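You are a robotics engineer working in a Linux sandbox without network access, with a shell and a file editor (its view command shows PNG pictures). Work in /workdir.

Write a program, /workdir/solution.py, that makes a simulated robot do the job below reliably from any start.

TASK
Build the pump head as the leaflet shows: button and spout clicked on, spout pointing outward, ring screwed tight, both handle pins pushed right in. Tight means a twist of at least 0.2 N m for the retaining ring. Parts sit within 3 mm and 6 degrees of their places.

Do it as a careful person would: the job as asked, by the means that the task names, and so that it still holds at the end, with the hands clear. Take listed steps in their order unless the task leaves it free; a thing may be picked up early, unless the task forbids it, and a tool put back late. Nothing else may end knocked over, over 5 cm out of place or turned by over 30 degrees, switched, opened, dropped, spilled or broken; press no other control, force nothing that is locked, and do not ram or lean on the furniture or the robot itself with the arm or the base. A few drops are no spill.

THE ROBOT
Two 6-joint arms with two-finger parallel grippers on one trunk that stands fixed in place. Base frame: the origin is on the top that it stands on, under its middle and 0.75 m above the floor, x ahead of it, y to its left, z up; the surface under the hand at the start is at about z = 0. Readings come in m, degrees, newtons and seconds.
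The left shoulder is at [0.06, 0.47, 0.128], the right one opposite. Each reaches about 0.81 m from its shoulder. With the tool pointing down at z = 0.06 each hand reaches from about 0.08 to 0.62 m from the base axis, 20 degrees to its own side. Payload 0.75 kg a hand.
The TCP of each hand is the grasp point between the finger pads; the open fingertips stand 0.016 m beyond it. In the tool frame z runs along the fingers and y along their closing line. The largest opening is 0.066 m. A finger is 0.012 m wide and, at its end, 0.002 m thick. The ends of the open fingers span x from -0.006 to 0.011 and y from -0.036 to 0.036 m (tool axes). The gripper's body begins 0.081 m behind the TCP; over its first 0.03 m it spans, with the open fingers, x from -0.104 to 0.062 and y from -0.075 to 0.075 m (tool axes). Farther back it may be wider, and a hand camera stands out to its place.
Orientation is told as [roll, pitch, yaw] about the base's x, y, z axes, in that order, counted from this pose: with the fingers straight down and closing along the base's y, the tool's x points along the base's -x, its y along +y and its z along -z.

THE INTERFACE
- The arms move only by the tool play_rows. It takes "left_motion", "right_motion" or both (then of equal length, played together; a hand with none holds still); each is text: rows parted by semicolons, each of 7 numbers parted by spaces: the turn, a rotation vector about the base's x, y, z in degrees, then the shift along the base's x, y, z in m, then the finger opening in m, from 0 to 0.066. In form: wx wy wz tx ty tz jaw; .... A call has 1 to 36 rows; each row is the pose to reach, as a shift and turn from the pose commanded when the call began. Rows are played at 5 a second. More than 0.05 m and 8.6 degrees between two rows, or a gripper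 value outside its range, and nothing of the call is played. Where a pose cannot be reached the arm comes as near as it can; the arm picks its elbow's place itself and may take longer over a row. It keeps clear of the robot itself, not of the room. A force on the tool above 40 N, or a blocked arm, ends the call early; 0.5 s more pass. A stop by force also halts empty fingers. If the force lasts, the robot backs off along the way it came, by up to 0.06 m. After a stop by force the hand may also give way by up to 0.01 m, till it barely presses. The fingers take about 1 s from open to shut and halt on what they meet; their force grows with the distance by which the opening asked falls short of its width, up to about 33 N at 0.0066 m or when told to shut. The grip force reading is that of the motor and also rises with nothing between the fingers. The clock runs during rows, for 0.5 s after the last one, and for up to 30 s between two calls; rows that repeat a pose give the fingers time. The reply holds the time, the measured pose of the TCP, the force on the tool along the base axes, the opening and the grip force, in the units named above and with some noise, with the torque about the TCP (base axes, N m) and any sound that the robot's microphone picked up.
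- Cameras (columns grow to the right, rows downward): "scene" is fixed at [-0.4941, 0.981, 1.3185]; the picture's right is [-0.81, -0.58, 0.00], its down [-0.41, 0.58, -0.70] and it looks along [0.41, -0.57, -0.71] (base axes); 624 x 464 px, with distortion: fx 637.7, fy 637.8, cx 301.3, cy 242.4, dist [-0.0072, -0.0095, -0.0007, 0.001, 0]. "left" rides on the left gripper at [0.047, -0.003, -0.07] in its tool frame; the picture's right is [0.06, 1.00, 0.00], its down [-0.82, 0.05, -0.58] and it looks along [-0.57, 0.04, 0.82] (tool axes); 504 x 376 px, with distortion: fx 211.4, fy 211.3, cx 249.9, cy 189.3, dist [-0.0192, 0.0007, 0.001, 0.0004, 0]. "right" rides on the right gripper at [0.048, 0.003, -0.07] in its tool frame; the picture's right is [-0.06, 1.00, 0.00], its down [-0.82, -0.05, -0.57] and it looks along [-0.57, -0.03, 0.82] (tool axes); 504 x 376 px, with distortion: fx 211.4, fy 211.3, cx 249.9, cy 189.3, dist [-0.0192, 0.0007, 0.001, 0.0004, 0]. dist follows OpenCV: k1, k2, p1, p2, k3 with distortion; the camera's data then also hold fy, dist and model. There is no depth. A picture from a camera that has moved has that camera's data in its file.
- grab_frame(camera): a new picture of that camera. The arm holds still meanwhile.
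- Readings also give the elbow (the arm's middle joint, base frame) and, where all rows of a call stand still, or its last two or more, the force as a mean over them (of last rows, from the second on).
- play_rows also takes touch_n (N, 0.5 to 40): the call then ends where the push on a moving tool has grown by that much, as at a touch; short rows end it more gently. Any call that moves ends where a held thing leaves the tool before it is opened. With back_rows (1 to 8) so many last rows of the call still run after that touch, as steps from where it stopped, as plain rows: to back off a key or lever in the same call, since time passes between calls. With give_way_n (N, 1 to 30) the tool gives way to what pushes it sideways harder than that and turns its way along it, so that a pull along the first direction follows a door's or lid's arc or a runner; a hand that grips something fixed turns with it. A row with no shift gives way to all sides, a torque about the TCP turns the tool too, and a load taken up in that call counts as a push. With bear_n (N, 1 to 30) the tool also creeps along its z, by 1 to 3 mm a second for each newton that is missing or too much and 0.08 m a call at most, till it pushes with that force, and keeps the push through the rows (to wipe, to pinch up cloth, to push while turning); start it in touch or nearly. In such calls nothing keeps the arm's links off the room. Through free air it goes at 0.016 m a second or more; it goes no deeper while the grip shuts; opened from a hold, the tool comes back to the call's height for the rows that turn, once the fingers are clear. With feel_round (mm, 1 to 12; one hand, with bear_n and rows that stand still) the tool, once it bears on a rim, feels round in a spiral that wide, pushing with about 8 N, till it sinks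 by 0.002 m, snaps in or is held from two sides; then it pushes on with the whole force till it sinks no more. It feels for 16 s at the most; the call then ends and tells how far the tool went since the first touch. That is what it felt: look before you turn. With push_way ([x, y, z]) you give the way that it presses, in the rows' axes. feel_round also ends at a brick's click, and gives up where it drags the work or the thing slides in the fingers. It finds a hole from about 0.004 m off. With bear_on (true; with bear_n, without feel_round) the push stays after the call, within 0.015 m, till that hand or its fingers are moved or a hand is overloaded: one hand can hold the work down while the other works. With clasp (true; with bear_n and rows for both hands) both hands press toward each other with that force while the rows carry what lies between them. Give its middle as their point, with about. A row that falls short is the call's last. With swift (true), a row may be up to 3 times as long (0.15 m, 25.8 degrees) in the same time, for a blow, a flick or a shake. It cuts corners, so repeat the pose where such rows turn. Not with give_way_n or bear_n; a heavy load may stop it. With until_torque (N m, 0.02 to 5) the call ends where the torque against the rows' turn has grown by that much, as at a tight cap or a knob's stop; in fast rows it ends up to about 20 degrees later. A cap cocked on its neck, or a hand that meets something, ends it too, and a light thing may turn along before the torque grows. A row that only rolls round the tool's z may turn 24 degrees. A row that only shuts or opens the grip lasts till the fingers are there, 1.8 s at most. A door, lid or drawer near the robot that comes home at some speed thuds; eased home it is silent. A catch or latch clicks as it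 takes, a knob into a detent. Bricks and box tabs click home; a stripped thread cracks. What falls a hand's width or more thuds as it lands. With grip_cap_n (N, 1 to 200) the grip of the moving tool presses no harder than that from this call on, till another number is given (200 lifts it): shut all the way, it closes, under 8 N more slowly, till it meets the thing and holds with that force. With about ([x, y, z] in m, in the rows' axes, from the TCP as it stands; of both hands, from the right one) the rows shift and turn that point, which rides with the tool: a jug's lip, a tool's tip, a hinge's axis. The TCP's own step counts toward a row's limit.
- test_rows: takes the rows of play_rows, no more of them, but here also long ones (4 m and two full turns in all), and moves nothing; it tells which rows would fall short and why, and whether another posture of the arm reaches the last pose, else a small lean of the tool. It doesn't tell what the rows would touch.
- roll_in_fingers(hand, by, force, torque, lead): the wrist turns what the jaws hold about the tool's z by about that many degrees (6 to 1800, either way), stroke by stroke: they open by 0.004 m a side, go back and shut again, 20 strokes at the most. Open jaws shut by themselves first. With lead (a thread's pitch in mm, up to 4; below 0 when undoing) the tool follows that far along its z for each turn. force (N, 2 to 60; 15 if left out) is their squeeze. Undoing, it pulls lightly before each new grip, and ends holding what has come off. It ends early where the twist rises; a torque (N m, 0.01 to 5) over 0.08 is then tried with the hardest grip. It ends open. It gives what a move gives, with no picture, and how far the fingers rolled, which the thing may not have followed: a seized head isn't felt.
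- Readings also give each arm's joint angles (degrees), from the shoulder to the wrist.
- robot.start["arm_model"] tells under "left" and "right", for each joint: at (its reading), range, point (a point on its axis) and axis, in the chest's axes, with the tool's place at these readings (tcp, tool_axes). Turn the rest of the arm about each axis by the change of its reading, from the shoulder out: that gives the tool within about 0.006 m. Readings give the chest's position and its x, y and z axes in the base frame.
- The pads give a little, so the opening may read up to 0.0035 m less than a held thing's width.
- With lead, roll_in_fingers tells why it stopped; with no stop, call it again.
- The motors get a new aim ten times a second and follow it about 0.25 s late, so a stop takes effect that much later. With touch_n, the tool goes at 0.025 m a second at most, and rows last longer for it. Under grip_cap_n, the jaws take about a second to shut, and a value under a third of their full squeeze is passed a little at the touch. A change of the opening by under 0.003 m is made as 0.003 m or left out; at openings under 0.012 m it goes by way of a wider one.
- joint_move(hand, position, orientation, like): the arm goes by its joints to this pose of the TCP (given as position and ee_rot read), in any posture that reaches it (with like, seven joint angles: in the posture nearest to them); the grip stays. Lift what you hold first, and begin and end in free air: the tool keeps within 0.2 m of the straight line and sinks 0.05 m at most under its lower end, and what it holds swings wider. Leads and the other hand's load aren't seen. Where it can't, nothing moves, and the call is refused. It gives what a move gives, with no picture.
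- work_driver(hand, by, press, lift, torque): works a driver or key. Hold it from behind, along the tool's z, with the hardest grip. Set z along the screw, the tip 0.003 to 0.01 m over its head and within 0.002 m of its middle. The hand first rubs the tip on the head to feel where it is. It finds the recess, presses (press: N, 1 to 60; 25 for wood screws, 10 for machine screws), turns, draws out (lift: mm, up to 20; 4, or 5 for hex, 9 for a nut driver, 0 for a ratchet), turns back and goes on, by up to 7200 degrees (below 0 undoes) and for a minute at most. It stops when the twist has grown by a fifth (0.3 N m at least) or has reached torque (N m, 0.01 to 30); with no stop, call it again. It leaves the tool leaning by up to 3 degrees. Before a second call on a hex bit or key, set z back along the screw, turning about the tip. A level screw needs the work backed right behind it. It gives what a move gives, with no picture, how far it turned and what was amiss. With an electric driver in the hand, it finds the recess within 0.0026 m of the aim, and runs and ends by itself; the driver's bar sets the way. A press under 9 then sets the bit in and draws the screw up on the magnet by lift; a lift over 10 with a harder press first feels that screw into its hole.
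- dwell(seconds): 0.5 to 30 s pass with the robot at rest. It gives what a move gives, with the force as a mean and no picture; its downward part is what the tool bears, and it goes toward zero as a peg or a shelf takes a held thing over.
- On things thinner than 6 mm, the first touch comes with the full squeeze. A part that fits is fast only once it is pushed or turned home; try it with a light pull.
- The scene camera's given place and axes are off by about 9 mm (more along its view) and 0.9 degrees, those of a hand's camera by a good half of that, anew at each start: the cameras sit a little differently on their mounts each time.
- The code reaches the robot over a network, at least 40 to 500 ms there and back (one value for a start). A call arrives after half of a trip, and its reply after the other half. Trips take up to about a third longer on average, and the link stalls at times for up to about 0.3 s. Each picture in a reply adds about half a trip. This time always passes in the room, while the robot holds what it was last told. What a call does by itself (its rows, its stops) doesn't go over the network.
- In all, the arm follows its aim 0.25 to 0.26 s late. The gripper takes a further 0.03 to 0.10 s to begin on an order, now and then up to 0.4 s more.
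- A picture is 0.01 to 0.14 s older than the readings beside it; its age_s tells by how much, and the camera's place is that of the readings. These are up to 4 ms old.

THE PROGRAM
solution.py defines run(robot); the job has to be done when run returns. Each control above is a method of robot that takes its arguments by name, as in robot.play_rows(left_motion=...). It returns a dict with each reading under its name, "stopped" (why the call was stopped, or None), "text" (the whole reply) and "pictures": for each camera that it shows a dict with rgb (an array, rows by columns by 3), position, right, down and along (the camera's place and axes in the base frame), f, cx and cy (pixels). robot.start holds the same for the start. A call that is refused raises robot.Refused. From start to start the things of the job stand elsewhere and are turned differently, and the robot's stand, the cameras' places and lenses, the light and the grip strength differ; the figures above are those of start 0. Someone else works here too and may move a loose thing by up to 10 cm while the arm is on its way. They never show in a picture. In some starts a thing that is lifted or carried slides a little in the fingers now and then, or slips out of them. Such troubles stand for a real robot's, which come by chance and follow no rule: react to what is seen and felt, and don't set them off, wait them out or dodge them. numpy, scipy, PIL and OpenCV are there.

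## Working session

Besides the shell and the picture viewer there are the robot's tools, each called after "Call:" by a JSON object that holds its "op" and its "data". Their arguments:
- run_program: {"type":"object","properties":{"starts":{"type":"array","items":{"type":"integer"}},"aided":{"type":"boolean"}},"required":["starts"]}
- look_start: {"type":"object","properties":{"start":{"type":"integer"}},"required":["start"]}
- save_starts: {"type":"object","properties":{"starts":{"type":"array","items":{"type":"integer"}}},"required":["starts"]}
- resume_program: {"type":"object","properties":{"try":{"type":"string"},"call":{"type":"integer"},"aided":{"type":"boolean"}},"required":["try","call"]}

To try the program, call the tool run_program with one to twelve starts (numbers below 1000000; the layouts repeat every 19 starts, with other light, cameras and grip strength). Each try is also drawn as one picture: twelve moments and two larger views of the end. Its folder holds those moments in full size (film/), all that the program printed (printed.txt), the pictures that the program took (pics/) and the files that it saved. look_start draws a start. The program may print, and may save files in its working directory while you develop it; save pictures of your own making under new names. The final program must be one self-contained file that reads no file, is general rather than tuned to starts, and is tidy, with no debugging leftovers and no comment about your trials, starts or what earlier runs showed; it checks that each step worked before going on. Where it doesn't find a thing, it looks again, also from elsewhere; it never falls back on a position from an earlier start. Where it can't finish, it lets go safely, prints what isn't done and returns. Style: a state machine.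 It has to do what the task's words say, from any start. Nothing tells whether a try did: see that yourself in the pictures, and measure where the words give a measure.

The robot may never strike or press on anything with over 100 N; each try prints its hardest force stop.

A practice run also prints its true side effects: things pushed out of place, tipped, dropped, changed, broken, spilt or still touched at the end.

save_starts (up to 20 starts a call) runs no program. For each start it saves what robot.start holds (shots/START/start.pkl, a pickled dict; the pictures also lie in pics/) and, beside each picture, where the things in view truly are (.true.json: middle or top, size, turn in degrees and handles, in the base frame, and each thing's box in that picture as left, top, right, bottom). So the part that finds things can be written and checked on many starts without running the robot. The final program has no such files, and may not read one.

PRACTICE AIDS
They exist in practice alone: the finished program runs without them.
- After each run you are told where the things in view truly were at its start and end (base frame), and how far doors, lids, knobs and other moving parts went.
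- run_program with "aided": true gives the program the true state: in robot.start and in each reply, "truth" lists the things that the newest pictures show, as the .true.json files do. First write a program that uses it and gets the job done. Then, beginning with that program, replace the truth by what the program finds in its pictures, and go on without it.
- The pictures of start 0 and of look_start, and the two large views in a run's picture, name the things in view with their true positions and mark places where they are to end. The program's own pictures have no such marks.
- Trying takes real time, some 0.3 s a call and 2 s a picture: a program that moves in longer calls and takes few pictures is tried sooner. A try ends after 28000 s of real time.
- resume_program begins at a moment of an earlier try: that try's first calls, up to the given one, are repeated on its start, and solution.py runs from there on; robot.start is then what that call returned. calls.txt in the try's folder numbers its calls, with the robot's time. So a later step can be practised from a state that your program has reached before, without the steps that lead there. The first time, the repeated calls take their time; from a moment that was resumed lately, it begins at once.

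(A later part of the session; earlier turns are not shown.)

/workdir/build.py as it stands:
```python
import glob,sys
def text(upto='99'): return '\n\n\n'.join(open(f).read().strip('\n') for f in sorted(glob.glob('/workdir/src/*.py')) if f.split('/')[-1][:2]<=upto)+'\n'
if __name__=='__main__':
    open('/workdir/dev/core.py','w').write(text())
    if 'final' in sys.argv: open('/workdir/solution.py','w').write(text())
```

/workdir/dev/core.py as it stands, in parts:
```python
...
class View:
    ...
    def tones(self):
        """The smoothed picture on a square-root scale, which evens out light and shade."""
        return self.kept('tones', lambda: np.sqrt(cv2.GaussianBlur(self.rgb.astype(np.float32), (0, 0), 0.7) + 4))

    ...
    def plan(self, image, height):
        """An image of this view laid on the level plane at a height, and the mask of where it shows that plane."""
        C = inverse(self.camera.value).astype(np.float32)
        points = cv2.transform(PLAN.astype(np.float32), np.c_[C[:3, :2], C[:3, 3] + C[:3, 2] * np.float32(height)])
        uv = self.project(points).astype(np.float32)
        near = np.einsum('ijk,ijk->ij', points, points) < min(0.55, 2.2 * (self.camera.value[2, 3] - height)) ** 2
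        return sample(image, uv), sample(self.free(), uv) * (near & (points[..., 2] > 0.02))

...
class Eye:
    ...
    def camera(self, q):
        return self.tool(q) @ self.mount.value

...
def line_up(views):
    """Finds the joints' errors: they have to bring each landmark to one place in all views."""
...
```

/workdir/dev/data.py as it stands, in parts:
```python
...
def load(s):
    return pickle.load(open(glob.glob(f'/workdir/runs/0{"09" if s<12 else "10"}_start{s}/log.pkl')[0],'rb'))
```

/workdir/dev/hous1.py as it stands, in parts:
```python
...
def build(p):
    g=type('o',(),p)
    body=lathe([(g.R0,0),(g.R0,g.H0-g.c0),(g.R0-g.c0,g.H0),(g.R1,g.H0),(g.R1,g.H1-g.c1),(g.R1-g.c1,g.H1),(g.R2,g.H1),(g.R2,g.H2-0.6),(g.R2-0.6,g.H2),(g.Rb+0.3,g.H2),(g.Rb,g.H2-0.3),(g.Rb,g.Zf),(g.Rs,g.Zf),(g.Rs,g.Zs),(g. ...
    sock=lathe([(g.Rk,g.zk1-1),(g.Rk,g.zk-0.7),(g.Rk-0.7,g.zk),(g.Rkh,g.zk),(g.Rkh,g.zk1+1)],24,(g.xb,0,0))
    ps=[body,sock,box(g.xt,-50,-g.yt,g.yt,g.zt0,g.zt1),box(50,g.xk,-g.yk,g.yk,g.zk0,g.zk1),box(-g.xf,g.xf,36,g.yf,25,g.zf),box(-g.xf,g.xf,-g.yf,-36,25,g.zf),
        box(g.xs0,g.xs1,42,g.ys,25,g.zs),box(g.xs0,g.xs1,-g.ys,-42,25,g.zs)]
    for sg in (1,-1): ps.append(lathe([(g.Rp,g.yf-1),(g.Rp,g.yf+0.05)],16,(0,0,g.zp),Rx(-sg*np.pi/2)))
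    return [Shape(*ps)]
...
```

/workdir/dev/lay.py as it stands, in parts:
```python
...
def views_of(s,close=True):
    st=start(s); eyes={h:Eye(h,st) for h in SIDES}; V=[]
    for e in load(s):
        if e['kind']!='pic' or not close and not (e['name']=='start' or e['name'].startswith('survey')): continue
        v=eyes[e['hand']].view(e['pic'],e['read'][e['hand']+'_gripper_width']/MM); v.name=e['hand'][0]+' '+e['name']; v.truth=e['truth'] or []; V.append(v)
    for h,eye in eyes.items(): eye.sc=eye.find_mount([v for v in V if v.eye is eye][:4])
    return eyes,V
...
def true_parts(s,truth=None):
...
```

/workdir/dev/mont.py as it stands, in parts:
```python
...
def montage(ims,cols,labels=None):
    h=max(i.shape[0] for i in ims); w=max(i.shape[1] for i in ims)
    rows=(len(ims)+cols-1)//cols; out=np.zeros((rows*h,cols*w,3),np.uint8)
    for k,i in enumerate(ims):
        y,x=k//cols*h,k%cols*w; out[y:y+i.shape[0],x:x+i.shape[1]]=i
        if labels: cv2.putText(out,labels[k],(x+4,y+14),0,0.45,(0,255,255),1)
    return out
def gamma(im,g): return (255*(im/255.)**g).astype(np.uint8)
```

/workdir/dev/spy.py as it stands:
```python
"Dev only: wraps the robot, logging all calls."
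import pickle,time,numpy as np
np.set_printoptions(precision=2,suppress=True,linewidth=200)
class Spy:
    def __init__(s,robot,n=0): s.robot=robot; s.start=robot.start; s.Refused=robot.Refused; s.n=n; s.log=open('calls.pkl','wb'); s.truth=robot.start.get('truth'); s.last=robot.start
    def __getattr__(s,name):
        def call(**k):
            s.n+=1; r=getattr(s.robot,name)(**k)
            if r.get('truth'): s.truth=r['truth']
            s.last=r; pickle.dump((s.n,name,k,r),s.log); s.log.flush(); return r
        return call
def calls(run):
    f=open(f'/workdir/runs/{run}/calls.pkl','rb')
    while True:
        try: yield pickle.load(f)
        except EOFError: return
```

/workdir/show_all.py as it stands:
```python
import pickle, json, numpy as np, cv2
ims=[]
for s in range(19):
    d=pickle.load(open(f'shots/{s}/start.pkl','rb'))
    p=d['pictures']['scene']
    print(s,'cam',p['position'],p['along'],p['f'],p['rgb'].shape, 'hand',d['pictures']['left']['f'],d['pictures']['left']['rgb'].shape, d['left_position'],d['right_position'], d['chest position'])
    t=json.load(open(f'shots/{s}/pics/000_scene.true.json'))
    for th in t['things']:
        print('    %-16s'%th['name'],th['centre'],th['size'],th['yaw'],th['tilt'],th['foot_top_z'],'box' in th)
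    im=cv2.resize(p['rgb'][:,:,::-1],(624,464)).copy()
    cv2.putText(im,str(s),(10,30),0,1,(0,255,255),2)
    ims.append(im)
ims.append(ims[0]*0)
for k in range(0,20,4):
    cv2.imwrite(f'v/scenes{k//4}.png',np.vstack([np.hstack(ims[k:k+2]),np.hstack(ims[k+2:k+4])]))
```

```bash
cd /workdir && python3 show_all.py | head -120; cat dev/k2.py; ls v | tail -50
```

```text
0 cam [-0.4941  0.981   1.3185] [ 0.4074 -0.5711 -0.7127] 637.7 (464, 624, 3) hand 211.4 (376, 504, 3) [0.3324, 0.1229, 0.2232] [0.3637, -0.2064, 0.2236] [0.0001, -0.0001, 0.128]
    pump housing     [0.306, 0.055, 0.027] [0.112, 0.151, 0.054] 120.0 0 [0.0, 0.054] True
    air valve        [0.263, 0.2, 0.025] [0.016, 0.016, 0.034] -98.0 0 [0.008, 0.042] True
    pump spring      [0.101, -0.021, 0.017] [0.024, 0.023, 0.034] 37.0 0 [0.0, 0.034] True
    pump bellows     [0.163, -0.34, 0.023] [0.048, 0.048, 0.046] 129.0 0 [0.0, 0.046] True
    carrying handle  [0.314, -0.136, 0.008] [0.108, 0.086, 0.015] 21.0 0 [0.0, 0.015] True
    handle pin       [0.316, 0.246, 0.016] [0.013, 0.013, 0.035] 93.0 91 [0.01, 0.023] False
    handle pin       [0.316, 0.171, 0.016] [0.013, 0.013, 0.035] 93.0 91 [0.01, 0.023] False
    pump button      [0.065, -0.188, 0.009] [0.048, 0.048, 0.018] 158.0 0 [0.0, 0.018] True
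    retaining ring   [0.267, -0.351, 0.01] [0.061, 0.061, 0.019] 32.0 0 [0.0, 0.019] True
    pouring spout    [0.282, 0.349, 0.012] [0.018, 0.06, 0.035] 70.0 90 [-0.001, 0.025] True
    leaflet          [0.558, 0.028, 0.133] [0.42, 0.193, 0.265] -95.0 0 [0.0, 0.265] True
1 cam [-0.0064  0.7725  0.3209] [ 0.3957 -0.8774 -0.2714] 637.7 (464, 624, 3) hand 211.4 (376, 504, 3) [0.3043, 0.1824, 0.2834] [0.3455, -0.0784, 0.2222] [0.0001, -0.0, 0.1282]
    pump housing     [0.363, 0.033, 0.027] [0.112, 0.151, 0.054] 8.0 0 [0.0, 0.054] True
    air valve        [0.46, 0.136, 0.017] [0.016, 0.016, 0.034] 148.0 0 [0.0, 0.034] True
    pump spring      [0.472, 0.187, 0.017] [0.024, 0.023, 0.034] -45.0 0 [0.0, 0.034] True
    pump bellows     [0.179, -0.298, 0.023] [0.048, 0.048, 0.046] -104.0 0 [0.0, 0.046] True
    carrying handle  [0.375, -0.138, 0.008] [0.108, 0.086, 0.015] 86.0 0 [0.0, 0.015] True
    handle pin       [0.366, 0.296, 0.016] [0.013, 0.013, 0.035] 93.0 91 [0.01, 0.023] True
    handle pin       [0.366, 0.221, 0.016] [0.013, 0.013, 0.035] 93.0 91 [0.01, 0.023] True
    pump button      [0.155, -0.181, 0.009] [0.048, 0.048, 0.018] -115.0 0 [0.0, 0.018] True
    retaining ring   [0.258, -0.139, 0.01] [0.061, 0.061, 0.019] -103.0 0 [0.0, 0.019] True
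    pouring spout    [0.291, 0.333, 0.015] [0.018, 0.06, 0.035] -24.0 90 [0.004, 0.027] True
    leaflet          [0.624, 0.007, 0.133] [0.42, 0.193, 0.265] -93.0 0 [0.0, 0.265] True
2 cam [ 0.046  -0.0514  1.0291] [ 0.2652  0.0564 -0.9625] 637.7 (464, 624, 3) hand 211.4 (376, 504, 3) [0.343, 0.0899, 0.2227] [0.3142, -0.1633, 0.2242] [0.0001, 0.0001, 0.128]
    pump housing     [0.272, 0.025, 0.027] [0.112, 0.151, 0.054] 107.0 0 [0.0, 0.054] True
    air valve        [0.453, -0.009, 0.017] [0.016, 0.016, 0.034] 157.0 0 [0.0, 0.034] True
    pump spring      [0.405, -0.001, 0.017] [0.024, 0.023, 0.034] -123.0 0 [0.0, 0.034] True
    pump bellows     [0.451, -0.103, 0.023] [0.048, 0.048, 0.046] -85.0 0 [0.0, 0.046] True
    carrying handle  [0.326, -0.176, 0.008] [0.108, 0.086, 0.015] -87.0 0 [0.0, 0.015] True
    handle pin       [0.366, 0.246, 0.016] [0.013, 0.013, 0.035] 93.0 91 [0.01, 0.023] True
    handle pin       [0.366, 0.171, 0.016] [0.013, 0.013, 0.035] 93.0 91 [0.01, 0.023] True
    pump button      [0.125, -0.08, 0.009] [0.048, 0.048, 0.018] 162.0 0 [0.0, 0.018] True
    retaining ring   [0.301, -0.355, 0.01] [0.061, 0.061, 0.019] 133.0 0 [0.0, 0.019] True
    pouring spout    [0.316, 0.365, 0.007] [0.018, 0.06, 0.035] -5.0 90 [-0.004, 0.019] True
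    leaflet          [0.611, 0.04, 0.133] [0.42, 0.193, 0.265] -90.0 0 [0.0, 0.265] True
3 cam [-0.2091  0.2084  1.3616] [ 0.3169 -0.1478 -0.9369] 637.7 (464, 624, 3) hand 211.4 (376, 504, 3) [0.3631, 0.2084, 0.224] [0.3228, -0.1459, 0.2234] [0.0, -0.0, 0.1281]
    pump housing     [0.169, 0.063, 0.027] [0.112, 0.151, 0.054] 122.0 0 [0.0, 0.054] True
    air valve        [0.341, 0.024, 0.017] [0.016, 0.016, 0.034] -144.0 0 [0.0, 0.034] True
    pump spring      [0.37, 0.257, 0.017] [0.024, 0.023, 0.034] -140.0 0 [0.0, 0.034] True
    pump bellows     [0.254, -0.103, 0.023] [0.048, 0.048, 0.046] 100.0 0 [0.0, 0.046] True
    carrying handle  [0.379, -0.249, 0.008] [0.108, 0.086, 0.015] -139.0 0 [0.0, 0.015] True
    handle pin       [0.266, 0.296, 0.016] [0.013, 0.013, 0.035] 93.0 91 [0.01, 0.023] True
    handle pin       [0.266, 0.221, 0.016] [0.013, 0.013, 0.035] 93.0 91 [0.01, 0.023] True
    pump button      [0.091, -0.08, 0.009] [0.048, 0.048, 0.018] -75.0 0 [0.0, 0.018] True
    retaining ring   [0.122, -0.277, 0.01] [0.061, 0.061, 0.019] 13.0 0 [0.0, 0.019] True
    pouring spout    [0.224, 0.348, 0.024] [0.018, 0.06, 0.035] -101.0 4 [0.005, 0.044] True
    leaflet          [0.527, 0.06, 0.133] [0.42, 0.193, 0.265] -89.0 0 [0.0, 0.265] True
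4 cam [-0.1838  1.0481  0.4786] [ 0.3899 -0.8646 -0.317 ] 637.7 (464, 624, 3) hand 211.4 (376, 504, 3) [0.3298, 0.1297, 0.2728] [0.3163, -0.1602, 0.2239] [-0.0, -0.0, 0.1279]
    pump housing     [0.251, 0.019, 0.027] [0.112, 0.151, 0.054] -162.0 0 [0.0, 0.054] True
    air valve        [0.448, 0.151, 0.017] [0.016, 0.016, 0.034] 93.0 0 [0.0, 0.034] True
    pump spring      [0.443, 0.255, 0.017] [0.024, 0.023, 0.034] -100.0 0 [0.0, 0.034] True
    pump bellows     [0.189, -0.279, 0.023] [0.048, 0.048, 0.046] 105.0 0 [0.0, 0.046] True
    carrying handle  [0.376, -0.186, 0.008] [0.108, 0.086, 0.015] 180.0 0 [0.0, 0.015] True
    handle pin       [0.366, 0.246, 0.016] [0.013, 0.013, 0.035] 93.0 91 [0.01, 0.023] True
    handle pin       [0.366, 0.171, 0.016] [0.013, 0.013, 0.035] 93.0 91 [0.01, 0.023] True
    pump button      [0.148, -0.152, 0.009] [0.048, 0.048, 0.018] 45.0 0 [0.0, 0.018] True
    retaining ring   [0.289, -0.298, 0.01] [0.061, 0.061, 0.019] 61.0 0 [0.0, 0.019] True
    pouring spout    [0.224, 0.321, 0.007] [0.018, 0.06, 0.035] 3.0 90 [-0.004, 0.019] True
    leaflet          [0.607, -0.027, 0.133] [0.42, 0.193, 0.265] -93.0 0 [0.0, 0.265] True
5 cam [-0.0516 -0.0516  1.3141] [ 0.2835  0.0742 -0.9561] 637.7 (464, 624, 3) hand 211.4 (376, 504, 3) [0.3233, 0.1457, 0.224] [0.3119, -0.1686, 0.2882] [0.0, 0.0003, 0.1279]
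    pump housing     [0.292, 0.025, 0.027] [0.112, 0.151, 0.054] -88.0 0 [0.0, 0.054] True
    air valve        [0.31, 0.197, 0.025] [0.016, 0.016, 0.034] 168.0 0 [0.008, 0.042] True
    pump spring      [0.461, 0.116, 0.017] [0.024, 0.023, 0.034] -16.0 0 [0.0, 0.034] True
    pump bellows     [0.088, -0.059, 0.023] [0.048, 0.048, 0.046] -172.0 0 [0.0, 0.046] True
    carrying handle  [0.437, -0.142, 0.008] [0.108, 0.086, 0.015] -163.0 0 [0.0, 0.015] True
    handle pin       [0.366, 0.296, 0.016] [0.013, 0.013, 0.035] 93.0 91 [0.01, 0.023] True
    handle pin       [0.366, 0.221, 0.016] [0.013, 0.013, 0.035] 93.0 91 [0.01, 0.023] True
    pump button      [0.291, -0.125, 0.009] [0.048, 0.048, 0.018] 19.0 0 [0.0, 0.018] True
    retaining ring   [0.286, -0.253, 0.01] [0.061, 0.061, 0.019] -111.0 0 [0.0, 0.019] True
    pouring spout    [0.325, 0.393, 0.012] [0.018, 0.06, 0.035] 41.0 80 [-0.003, 0.027] True
    leaflet          [0.613, 0.156, 0.133] [0.42, 0.193, 0.265] -85.0 0 [0.0, 0.265] True
6 cam [-0.1075 -0.4947  0.8703] [ 0.4258  0.4972 -0.756 ] 594.9 (464, 624, 3) hand 211.4 (376, 504, 3) [0.3237, 0.1442, 0.223] [0.3255, -0.1398, 0.2236] [-0.0, 0.0, 0.1281]
    pump housing     [0.376, 0.036, 0.027] [0.112, 0.151, 0.054] -5.0 0 [0.0, 0.054] True
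    air valve        [0.111, 0.112, 0.017] [0.016, 0.016, 0.034] -156.0 0 [0.0, 0.034] True
    pump spring      [0.3, 0.281, 0.025] [0.024, 0.023, 0.034] 97.0 0 [0.008, 0.042] True
    pump bellows     [0.164, 0.023, 0.023] [0.048, 0.048, 0.046] 50.0 0 [0.0, 0.046] True
    carrying handle  [0.376, -0.203, 0.008] [0.108, 0.086, 0.015] -15.0 0 [0.0, 0.015] False
    handle pin       [0.366, 0.246, 0.016] [0.013, 0.013, 0.035] 93.0 91 [0.01, 0.023] True
    handle pin       [0.366, 0.171, 0.016] [0.013, 0.013, 0.035] 93.0 91 [0.01, 0.023] True
    pump button      [0.129, -0.142, 0.009] [0.048, 0.048, 0.018] -94.0 0 [0.0, 0.018] True
    retaining ring   [0.452, -0.372, 0.01] [0.061, 0.061, 0.019] -126.0 0 [0.0, 0.019] True
    pouring spout    [0.302, 0.347, 0.012] [0.018, 0.06, 0.035] 119.0 88 [-0.005, 0.028] True
    leaflet          [0.605, 0.008, 0.133] [0.42, 0.193, 0.265] -93.0 0 [0.0, 0.265] True
7 cam [-0.2224  0.5071  0.914 ] [ 0.3833 -0.6009 -0.7015] 637.7 (464, 624, 3) hand 211.4 (376, 504, 3) [0.3972, 0.4706, 0.2863] [0.3141, -0.3917, 0.2922] [-0.0, -0.0002, 0.1279]
    pump housing     [0.102, -0.154, 0.027] [0.112, 0.151, 0.054] 111.0 0 [0.0, 0.054] True
    air valve        [0.377, -0.177, 0.017] [0.016, 0.016, 0.034] 158.0 0 [0.0, 0.034] True
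    pump spring      [0.152, 0.081, 0.017] [0.024, 0.023, 0.034] -98.0 0 [0.0, 0.034] True
    pump bellows     [0.308, -0.487, 0.023] [0.048, 0.048, 0.046] -149.0 0 [0.0, 0.046] True
    carrying handle  [0.421, -0.294, 0.008] [0.108, 0.086, 0.015] 85.0 0 [0.0, 0.015] True
    handle pin       [0.366, 0.046, 0.016] [0.013, 0.013, 0.035] 93.0 91 [0.01, 0.023] True
    handle pin       [0.366, -0.029, 0.016] [0.013, 0.013, 0.035] 93.0 91 [0.01, 0.023] True
    pump button      [0.303, -0.314, 0.009] [0.048, 0.048, 0.018] 144.0 0 [0.0, 0.018] True
    retaining ring   [0.216, -0.47, 0.01] [0.061, 0.061, 0.019] 77.0 0 [0.0, 0.019] True
    pouring spout    [0.328, 0.144, 0.012] [0.018, 0.06, 0.035] 39.0 81 [-0.003, 0.027] True
    bezel ring       [0.369, 0.475, 0.006] [0.051, 0.051, 0.011] -90.0 0 [0.0, 0.011] False
    bezel ring       [0.369, 0.39, 0.006] [0.051, 0.051, 0.011] -90.0 0 [0.0, 0.011] False
    leaflet          [0.623, 0.75, 0.133] [0.42, 0.193, 0.265] -90.0 0 [0.0, 0.265] False
8 cam [-0.0694  0.032   1.0491] [ 0.309  -0.0888 -0.9469] 637.7 (464, 624, 3) hand 211.4 (376, 504, 3) [0.3481, 0.0654, 0.2221] [0.3955, -0.3628, 0.2247] [0.0001, 0.0002, 0.1279]
    pump housing     [0.174, -0.013, 0.027] [0.112, 0.151, 0.054] -75.0 0 [0.0, 0.054] True
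    air valve        [0.321, -0.116, 0.017] [0.016, 0.016, 0.034] -165.0 0 [0.0, 0.034] True
    pump spring      [0.267, 0.091, 0.017] [0.024, 0.023, 0.034] -73.0 0 [0.0, 0.034] True
    pump bellows     [0.353, 0.015, 0.023] [0.048, 0.048, 0.046] -76.0 0 [0.0, 0.046] True
    carrying handle  [0.363, -0.315, 0.008] [0.108, 0.086, 0.015] 34.0 0 [0.0, 0.015] True
    handle pin       [0.266, 0.246, 0.016] [0.013, 0.013, 0.035] 93.0 91 [0.01, 0.023] True
    handle pin       [0.266, 0.171, 0.016] [0.013, 0.013, 0.035] 93.0 91 [0.01, 0.023] True
    pump button      [0.25, -0.155, 0.009] [0.048, 0.048, 0.018] 173.0 0 [0.0, 0.018] True
    retaining ring   [0.209, -0.311, 0.01] [0.061, 0.061, 0.019] 26.0 0 [0.0, 0.019] True
    pouring spout    [0.182, 0.279, 0.015] [0.018, 0.06, 0.035] 151.0 90 [0.004, 0.027] True
    leaflet          [0.521, 0.03, 0.133] [0.42, 0.193, 0.265] -92.0 0 [0.0, 0.265] True
9 cam [ 0.7005 -0.5648  1.0878] [-0.4229  0.4359 -0.7945] 637.7 (464, 624, 3) hand 211.4 (376, 504, 3) [0.2954, 0.196, 0.3101] [0.3397, -0.0987, 0.2223] [0.0, -0.0002, 0.1281]
    pump housing     [0.177, -0.059, 0.027] [0.112, 0.151, 0.054] -173.0 0 [0.0, 0.054] True
    air valve        [0.357, -0.01, 0.017] [0.016, 0.016, 0.034] 129.0 0 [0.0, 0.034] True
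    pump spring      [0.131, 0.054, 0.017] [0.024, 0.023, 0.034] -16.0 0 [0.0, 0.034] True
    pump bellows     [0.013, -0.114, 0.023] [0.048, 0.048, 0.046] -140.0 0 [0.0, 0.046] True
    carrying handle  [0.081, 0.17, 0.008] [0.108, 0.086, 0.015] -117.0 0 [0.0, 0.015] True
    handle pin       [0.084, -0.296, 0.016] [0.013, 0.013, 0.035] -87.0 91 [0.01, 0.023] True
    handle pin       [0.084, -0.221, 0.016] [0.013, 0.013, 0.035] -87.0 91 [0.01, 0.023] True
    pump button      [0.035, 0.29, 0.009] [0.048, 0.048, 0.018] -173.0 0 [0.0, 0.018] True
    retaining ring   [0.183, 0.303, 0.01] [0.061, 0.061, 0.019] 17.0 0 [0.0, 0.019] True
from lay import *
for s in (2,4,8):
    out,res=pickle.load(open(f'../runs/014_start{s}/out.pkl','rb'))
    print(s)
    for o in out[:14 if s==2 else 0]: print(o[0][:3],o[1],o[2],round(o[3],1),o[4][:3])
    print([o[2] for o in out],[round(float(o[3]),1) for o in out],np.std([o[4] for o in out],0),np.mean([o[4] for o in out],0)); print(out[-1][5])
    if s==2:
        print(res[0][:400]); q0=res[1][1]
        for F,q,aim,f,t,st in res[1:]: print(F,(aim-q)/DEG,f,t,gap(forward(-1,q),forward(-1,q0))[:3]/MM,st and st[:20])
a.png
b.png
c.png
scenes0.png
scenes1.png
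scenes2.png
scenes3.png
scenes4.png
```

View /workdir/start0/pics/000_scene.png

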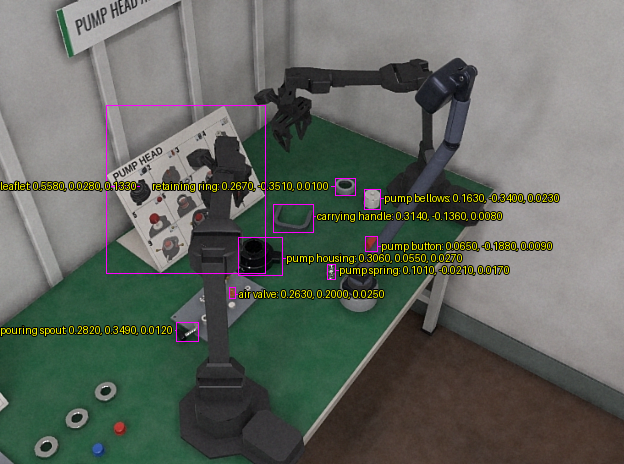

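```bash
cd /workdir
python3 show_all.py | tail -n +121 | cut -c1-120 | awk '{print}' | head -130; ls runs/006_start2/pics | head -50
```

```text
    pouring spout    [0.224, -0.313, 0.007] [0.018, 0.06, 0.035] -91.0 90 [-0.004, 0.019] True
10 cam [-0.7228  1.3546  1.5106] [ 0.4707 -0.6217 -0.626 ] 637.7 (464, 624, 3) hand 211.4 (376, 504, 3) [0.3428, 0.0899,
    pump housing     [0.188, 0.054, 0.027] [0.112, 0.151, 0.054] -115.0 0 [0.0, 0.054] True
    air valve        [0.386, 0.086, 0.017] [0.016, 0.016, 0.034] -131.0 0 [0.0, 0.034] False
    pump spring      [0.315, 0.077, 0.017] [0.024, 0.023, 0.034] 114.0 0 [0.0, 0.034] True
    pump bellows     [0.354, -0.077, 0.023] [0.048, 0.048, 0.046] 27.0 0 [0.0, 0.046] True
    carrying handle  [0.446, -0.249, 0.008] [0.108, 0.086, 0.015] -111.0 0 [0.0, 0.015] True
    handle pin       [0.316, 0.296, 0.016] [0.013, 0.013, 0.035] 93.0 91 [0.01, 0.023] True
    handle pin       [0.316, 0.221, 0.016] [0.013, 0.013, 0.035] 93.0 91 [0.01, 0.023] False
    pump button      [0.183, -0.138, 0.009] [0.048, 0.048, 0.018] 160.0 0 [0.0, 0.018] True
    retaining ring   [0.262, -0.362, 0.01] [0.061, 0.061, 0.019] 68.0 0 [0.0, 0.019] True
    pouring spout    [0.246, 0.35, 0.028] [0.018, 0.06, 0.035] -90.0 1 [0.01, 0.046] True
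    leaflet          [0.557, 0.164, 0.133] [0.42, 0.193, 0.265] -84.0 0 [0.0, 0.265] True
11 cam [-0.1017 -0.1225  1.322 ] [ 0.2777  0.1195 -0.9532] 637.7 (464, 624, 3) hand 211.4 (376, 504, 3) [0.3649, 0.2053,
    pump housing     [0.274, 0.076, 0.027] [0.112, 0.151, 0.054] -8.0 0 [0.0, 0.054] True
    air valve        [0.414, 0.157, 0.017] [0.016, 0.016, 0.034] 23.0 0 [0.0, 0.034] True
    pump spring      [0.423, 0.256, 0.017] [0.024, 0.023, 0.034] 21.0 0 [0.0, 0.034] True
    pump bellows     [0.292, -0.104, 0.023] [0.048, 0.048, 0.046] 163.0 0 [0.0, 0.046] True
    carrying handle  [0.371, -0.233, 0.008] [0.108, 0.086, 0.015] 5.0 0 [0.0, 0.015] True
    handle pin       [0.316, 0.296, 0.016] [0.013, 0.013, 0.035] 93.0 91 [0.01, 0.023] True
    handle pin       [0.316, 0.221, 0.016] [0.013, 0.013, 0.035] 93.0 91 [0.01, 0.023] True
    pump button      [0.153, -0.019, 0.009] [0.048, 0.048, 0.018] -3.0 0 [0.0, 0.018] True
    retaining ring   [0.111, -0.215, 0.01] [0.061, 0.061, 0.019] -166.0 0 [0.0, 0.019] True
    pouring spout    [0.164, 0.327, 0.007] [0.018, 0.06, 0.035] -130.0 90 [-0.004, 0.019] True
    leaflet          [0.563, 0.018, 0.133] [0.42, 0.193, 0.265] -90.0 0 [0.0, 0.265] True
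12 cam [0.0276 0.5468 0.9134] [ 0.2367 -0.5281 -0.8155] 514.8 (464, 624, 3) hand 211.4 (376, 504, 3) [0.3353, 0.1161, 0.
    pump housing     [0.211, 0.026, 0.027] [0.112, 0.151, 0.054] -138.0 0 [0.0, 0.054] True
    pump bellows     [0.413, 0.118, 0.023] [0.048, 0.048, 0.046] 147.0 0 [0.0, 0.046] True
    carrying handle  [0.46, -0.224, 0.008] [0.108, 0.086, 0.015] 78.0 0 [0.0, 0.015] True
    handle pin       [0.366, 0.296, 0.016] [0.013, 0.013, 0.035] 93.0 91 [0.01, 0.023] True
    handle pin       [0.366, 0.221, 0.016] [0.013, 0.013, 0.035] 93.0 91 [0.01, 0.023] True
    pump button      [0.231, -0.268, 0.009] [0.048, 0.048, 0.018] 103.0 0 [0.0, 0.018] True
    retaining ring   [0.339, -0.297, 0.01] [0.061, 0.061, 0.019] -79.0 0 [0.0, 0.019] True
    pouring spout    [0.339, 0.374, 0.015] [0.018, 0.06, 0.035] -72.0 90 [0.004, 0.027] True
    leaflet          [0.616, 0.092, 0.133] [0.42, 0.193, 0.265] -87.0 0 [0.0, 0.265] True
13 cam [-0.3187  0.5573  0.8419] [ 0.548  -0.5167 -0.6578] 498.3 (464, 624, 3) hand 211.4 (376, 504, 3) [0.3963, 0.4704,
    pump housing     [0.083, -0.153, 0.027] [0.112, 0.151, 0.054] 137.0 0 [0.0, 0.054] True
    air valve        [0.159, 0.015, 0.017] [0.016, 0.016, 0.034] -40.0 0 [0.0, 0.034] True
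    pump spring      [0.308, -0.081, 0.017] [0.024, 0.023, 0.034] -42.0 0 [0.0, 0.034] True
    pump bellows     [0.33, -0.502, 0.023] [0.048, 0.048, 0.046] -11.0 0 [0.0, 0.046] True
    carrying handle  [0.305, -0.2, 0.008] [0.108, 0.086, 0.015] -116.0 0 [0.0, 0.015] True
    handle pin       [0.316, 0.096, 0.016] [0.013, 0.013, 0.035] 93.0 91 [0.01, 0.023] True
    handle pin       [0.316, 0.021, 0.016] [0.013, 0.013, 0.035] 93.0 91 [0.01, 0.023] True
    pump button      [0.331, -0.378, 0.009] [0.048, 0.048, 0.018] 91.0 0 [0.0, 0.018] True
    retaining ring   [0.16, -0.344, 0.01] [0.061, 0.061, 0.019] -66.0 0 [0.0, 0.019] True
    pouring spout    [0.239, 0.228, 0.007] [0.018, 0.06, 0.035] -34.0 90 [-0.004, 0.019] True
    bezel ring       [0.319, 0.44, 0.006] [0.051, 0.051, 0.011] -90.0 0 [0.0, 0.011] True
    bezel ring       [0.319, 0.525, 0.006] [0.051, 0.051, 0.011] -90.0 0 [0.0, 0.011] True
    push button      [0.224, 0.486, 0.008] [0.026, 0.024, 0.016] -90.0 0 [0.0, 0.016] True
    leaflet          [0.573, 0.8, 0.133] [0.42, 0.193, 0.265] -90.0 0 [0.0, 0.265] True
    leaflet          [0.573, -0.14, 0.133] [0.42, 0.193, 0.265] -90.0 0 [0.0, 0.265] True
14 cam [-0.0265  0.6635  1.1088] [ 0.268  -0.5262 -0.807 ] 637.7 (464, 624, 3) hand 211.4 (376, 504, 3) [0.3388, 0.1042,
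    pump housing     [0.309, 0.034, 0.027] [0.112, 0.151, 0.054] 53.0 0 [0.0, 0.054] True
    air valve        [0.306, -0.115, 0.017] [0.016, 0.016, 0.034] -114.0 0 [0.0, 0.034] True
    pump spring      [0.433, 0.001, 0.017] [0.024, 0.023, 0.034] 103.0 0 [0.0, 0.034] False
    pump bellows     [0.108, -0.075, 0.023] [0.048, 0.048, 0.046] -18.0 0 [0.0, 0.046] True
    carrying handle  [0.34, -0.248, 0.008] [0.108, 0.086, 0.015] -61.0 0 [0.0, 0.015] True
    handle pin       [0.366, 0.246, 0.016] [0.013, 0.013, 0.035] 93.0 91 [0.01, 0.023] True
    handle pin       [0.366, 0.171, 0.016] [0.013, 0.013, 0.035] 93.0 91 [0.01, 0.023] True
    pump button      [0.165, -0.283, 0.009] [0.048, 0.048, 0.018] -174.0 0 [0.0, 0.018] True
    retaining ring   [0.194, -0.388, 0.01] [0.061, 0.061, 0.019] -14.0 0 [0.0, 0.019] True
    pouring spout    [0.197, 0.282, 0.007] [0.018, 0.06, 0.035] -158.0 90 [-0.004, 0.019] True
    leaflet          [0.619, 0.047, 0.133] [0.42, 0.193, 0.265] -91.0 0 [0.0, 0.265] True
15 cam [-0.0786  0.1262  1.3696] [ 0.1843 -0.0582 -0.9812] 637.7 (464, 624, 3) hand 211.4 (376, 504, 3) [0.3476, 0.0666,
    pump housing     [0.338, 0.028, 0.027] [0.112, 0.151, 0.054] -40.0 0 [0.0, 0.054] True
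    air valve        [0.362, 0.158, 0.009] [0.016, 0.016, 0.034] 134.0 73 [-0.005, 0.023] True
    pump spring      [0.08, 0.149, 0.017] [0.024, 0.023, 0.034] -105.0 0 [0.0, 0.034] True
    pump bellows     [0.136, 0.026, 0.023] [0.048, 0.048, 0.046] 0.0 0 [0.0, 0.046] True
    carrying handle  [0.296, -0.166, 0.008] [0.108, 0.086, 0.015] -165.0 0 [0.0, 0.015] True
    handle pin       [0.316, 0.246, 0.016] [0.013, 0.013, 0.035] 93.0 91 [0.01, 0.023] True
    handle pin       [0.316, 0.171, 0.016] [0.013, 0.013, 0.035] 93.0 91 [0.01, 0.023] True
    pump button      [0.145, -0.159, 0.009] [0.048, 0.048, 0.018] 37.0 0 [0.0, 0.018] True
    retaining ring   [0.242, -0.381, 0.01] [0.061, 0.061, 0.019] 129.0 0 [0.0, 0.019] True
    pouring spout    [0.221, 0.29, 0.015] [0.018, 0.06, 0.035] -104.0 92 [0.003, 0.028] True
    leaflet          [0.563, 0.02, 0.133] [0.42, 0.193, 0.265] -95.0 0 [0.0, 0.265] True
16 cam [-0.0599  1.0005  0.8458] [ 0.247  -0.7429 -0.6221] 637.7 (464, 624, 3) hand 211.4 (376, 504, 3) [0.3181, 0.1559,
    pump housing     [0.21, 0.038, 0.027] [0.112, 0.151, 0.054] 77.0 0 [0.0, 0.054] True
    air valve        [0.317, 0.199, 0.025] [0.016, 0.016, 0.034] 90.0 0 [0.008, 0.042] True
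    pump spring      [0.364, 0.07, 0.017] [0.024, 0.023, 0.034] -65.0 0 [0.0, 0.034] True
    pump bellows     [0.432, 0.051, 0.023] [0.048, 0.048, 0.046] 37.0 0 [0.0, 0.046] True
    carrying handle  [0.408, -0.064, 0.008] [0.108, 0.086, 0.015] -100.0 0 [0.0, 0.015] True
    handle pin       [0.366, 0.246, 0.016] [0.013, 0.013, 0.035] 93.0 91 [0.01, 0.023] True
    handle pin       [0.366, 0.171, 0.016] [0.013, 0.013, 0.035] 93.0 91 [0.01, 0.023] True
    pump button      [0.227, -0.1, 0.009] [0.048, 0.048, 0.018] 32.0 0 [0.0, 0.018] False
    retaining ring   [0.176, -0.315, 0.01] [0.061, 0.061, 0.019] -124.0 0 [0.0, 0.019] True
    pouring spout    [0.3, 0.38, 0.007] [0.018, 0.06, 0.035] -68.0 90 [-0.004, 0.019] True
    leaflet          [0.612, 0.083, 0.133] [0.42, 0.193, 0.265] -90.0 0 [0.0, 0.265] True
17 cam [-0.0068  0.2225  0.9495] [ 0.2993 -0.2094 -0.9309] 590.3 (464, 624, 3) hand 211.4 (376, 504, 3) [0.3233, 0.1448,
    pump housing     [0.201, 0.095, 0.027] [0.112, 0.151, 0.054] -134.0 0 [0.0, 0.054] True
    air valve        [0.446, 0.103, 0.017] [0.016, 0.016, 0.034] 148.0 0 [0.0, 0.034] False
    pump spring      [0.392, 0.028, 0.017] [0.024, 0.023, 0.034] 45.0 0 [0.0, 0.034] True
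    pump bellows     [0.112, -0.174, 0.023] [0.048, 0.048, 0.046] 4.0 0 [0.0, 0.046] True
    carrying handle  [0.377, -0.129, 0.008] [0.108, 0.086, 0.015] -172.0 0 [0.0, 0.015] True
    handle pin       [0.316, 0.296, 0.016] [0.013, 0.013, 0.035] 93.0 91 [0.01, 0.023] True
    handle pin       [0.316, 0.221, 0.016] [0.013, 0.013, 0.035] 93.0 91 [0.01, 0.023] True
    pump button      [0.218, -0.093, 0.009] [0.048, 0.048, 0.018] 32.0 0 [0.0, 0.018] True
    retaining ring   [0.199, -0.203, 0.01] [0.061, 0.061, 0.019] -26.0 0 [0.0, 0.019] True
    pouring spout    [0.238, 0.342, 0.015] [0.018, 0.06, 0.035] -32.0 90 [0.004, 0.027] True
    leaflet          [0.576, 0.043, 0.133] [0.42, 0.193, 0.265] -88.0 0 [0.0, 0.265] True
18 cam [-0.2241 -0.3894  0.6817] [ 0.5824  0.4914 -0.6476] 566.5 (464, 624, 3) hand 211.4 (376, 504, 3) [0.3224, 0.1475,
    pump housing     [0.401, 0.077, 0.027] [0.112, 0.151, 0.054] 130.0 0 [0.0, 0.054] True
    air valve        [0.115, 0.245, 0.017] [0.016, 0.016, 0.034] -129.0 0 [0.0, 0.034] True
    pump spring      [0.222, 0.127, 0.017] [0.024, 0.023, 0.034] 162.0 0 [0.0, 0.034] True
    pump bellows     [0.215, -0.02, 0.023] [0.048, 0.048, 0.046] -81.0 0 [0.0, 0.046] True
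    carrying handle  [0.447, -0.12, 0.008] [0.108, 0.086, 0.015] -90.0 0 [0.0, 0.015] True
    handle pin       [0.366, 0.296, 0.016] [0.013, 0.013, 0.035] 93.0 91 [0.01, 0.023] True
    handle pin       [0.366, 0.221, 0.016] [0.013, 0.013, 0.035] 93.0 91 [0.01, 0.023] True
    pump button      [0.334, -0.135, 0.009] [0.048, 0.048, 0.018] 150.0 0 [0.0, 0.018] True
    retaining ring   [0.15, -0.142, 0.01] [0.061, 0.061, 0.019] 52.0 0 [0.0, 0.019] True
    pouring spout    [0.296, 0.35, 0.028] [0.018, 0.06, 0.035] -90.0 1 [0.01, 0.046] True
    leaflet          [0.62, 0.076, 0.133] [0.42, 0.193, 0.265] -89.0 0 [0.0, 0.265] True
000_left.json
000_left.png
000_right.json
000_right.png
000_scene.json
000_scene.png
004_left.json
004_left.png
009_left.json
009_left.png
013_left.json
013_left.png
018_left.json
018_left.png
023_left.json
023_left.png
028_left.json
028_left.png
032_left.json
032_left.png
037_left.json
037_left.png
043_left.json
043_left.png
047_left.json
047_left.png
052_left.json
052_left.png
058_left.json
058_left.png
063_left.json
063_left.png
068_left.json
068_left.png
072_left.json
072_left.png
077_left.json
077_left.png
082_left.json
082_left.png
087_left.json
087_left.png
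092_left.json
092_left.png
097_left.json
097_left.png
102_left.json
102_left.png
106_left.json
106_left.png
```

```bash
cd /workdir && cat dev/cu.py; ls runs
```

```text
"Closest views of a part, plain and with the model."
from dims import *
def closest(kinds,n=4,layouts=range(19)):
    PR=params(); SH=shapes(PR); out={k:[] for k in kinds}
    for s in layouts:
        eyes,V,P,T,nodes=setup(s)
        for k,nd in nodes.items():
            if kind(k) not in kinds: continue
            best=None
            for v in V:
                M=inverse(v.camera.value)@nd.value; sh=SH[kind(k)]; c=apply(M,sh.centre)
                if c[2]>0.03 and v.shows(apply(M,sh.dots[::8]),[]).mean()>0.85 and (best is None or np.linalg.norm(c)<best[0]): best=(np.linalg.norm(c),v,c)
            if best:
                d,v,c=best; z=min(8,150/(sh.radius/c[2]*211)); P0=apply(nd.value,sh.centre); it=[(SH[kind(a)],b.value) for a,b in nodes.items()]
                out[kind(k)].append((d,s,draw(v,[],z,crop=(P0,300)),draw(v,it,z,crop=(P0,300))))
    return {k:sorted(o,key=lambda x:x[0])[:n] for k,o in out.items()}
if __name__=='__main__':
    n=int(sys.argv[1]); R=closest(sys.argv[2:],n); ims=[];lab=[]
    for k,o in R.items():
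        for d,s,a,b in o: ims+=[a,b]; lab+=[f'{k} L{s} {d*1000:.0f}','']
    cv2.imwrite('/workdir/v/a.png',montage(ims,6,lab))
002_start1
003_start0
004_start0
005_start0
006_start2
007_start2
007_start21
008_start2
009_start0
009_start1
009_start10
009_start11
009_start2
009_start3
009_start4
009_start5
009_start6
009_start7
009_start8
009_start9
010_start12
010_start13
010_start14
010_start15
010_start16
010_start17
010_start18
011_start9
012_start0
012_start1
012_start2
012_start21
012_start26
012_start4
013_start2
014_start2
014_start4
014_start8
015_start2
015_start4
```

```bash
cd /workdir/dev && export OMP_NUM_THREADS=1 OPENBLAS_NUM_THREADS=1 && time python3 cu.py 3 housing spout pin handle 2>&1 | tail -3
```

```text
real	0m25.591s
user	0m24.139s
sys	0m2.475s
```

View /workdir/v/a.png

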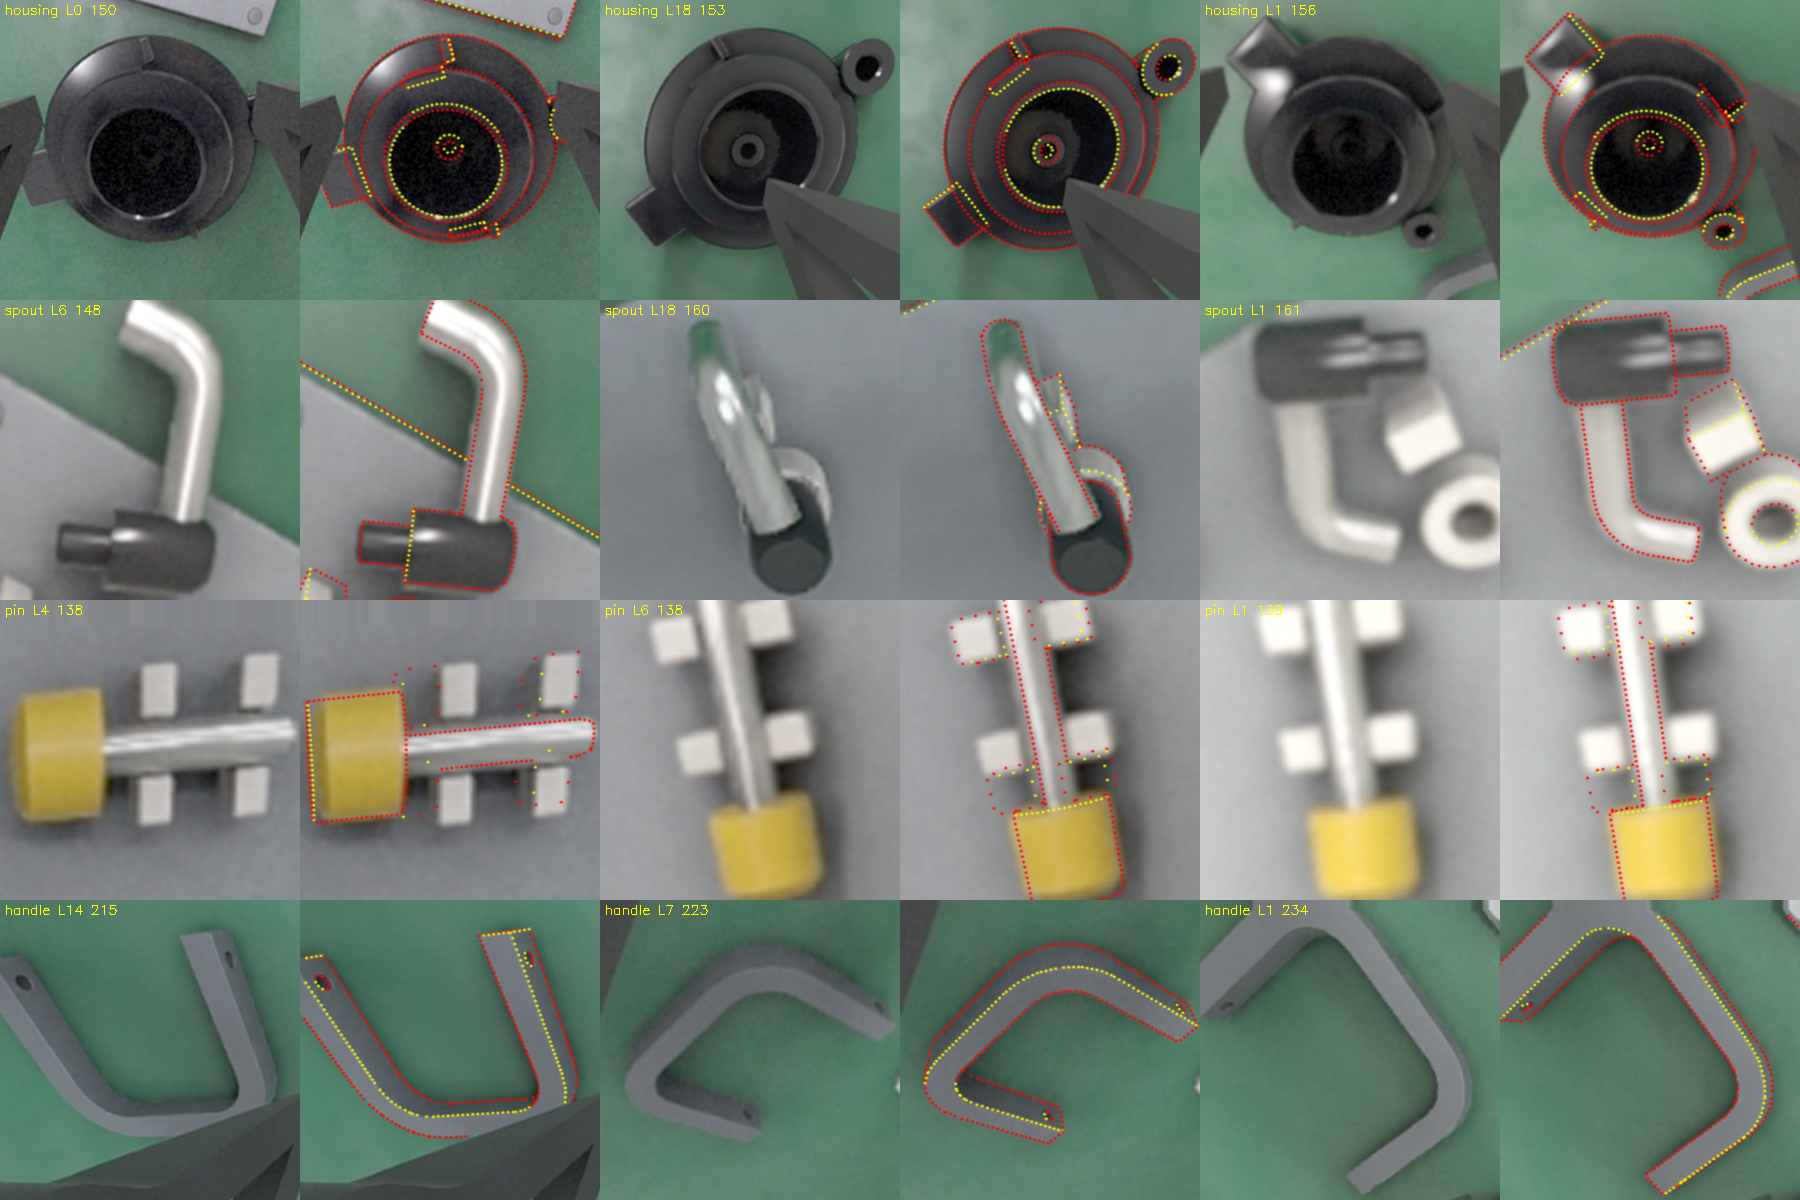

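```bash
cd /workdir/dev && export OMP_NUM_THREADS=1 OPENBLAS_NUM_THREADS=1 && cat > lined.py <<'E'
"Survey views of each layout, lined up (cached)."
from lay import *; import os,sys,time
def lined(s,close=False):
    eyes,V=views_of(s,close); f=f'/workdir/dev/ba/lined{s}.pkl'
    if not os.path.exists(f):
        line_up([v for v in V if 'start' in v.name or 'survey' in v.name]); pickle.dump({h:e.errors.value for h,e in eyes.items()},open(f,'wb'))
    for h,x in pickle.load(open(f,'rb')).items(): eyes[h].errors.value=x
    for v in V: v.camera.value=v.eye.camera(v.q)
    return eyes,V
def truths(s):
    P,T=true_parts(s); st=pickle.load(open(f'/workdir/dev/ba/{s}.pkl','rb'))['parts']
    return {**st,**P},T
if __name__=='__main__':
    from multiprocessing import Pool
    def one(s): lined(s)
    with Pool(2) as p: p.map(one,range(19),1)
E
time python3 lined.py
cat > d1.py <<'E'
from lined import *
ims=[]
for s in map(int,sys.argv[1:]):
    eyes,V=lined(s)
    for h in (0.012,0.032):
        A=0;W=0
        for v in V:
            p,m=v.plan(v.tones(),h); A=A+p*m[...,None]; W=W+m
        im=(A/np.maximum(W,1)[...,None])**2
        ims.append(gamma(np.clip(im[::-1,::-1,::-1],0,255).astype(np.uint8),0.7))
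cv2.imwrite('/workdir/v/a.png',montage(ims,2))
E
python3 d1.py 6 9 13
```

```text
real	1m39.559s
user	3m5.966s
sys	0m1.650s
```

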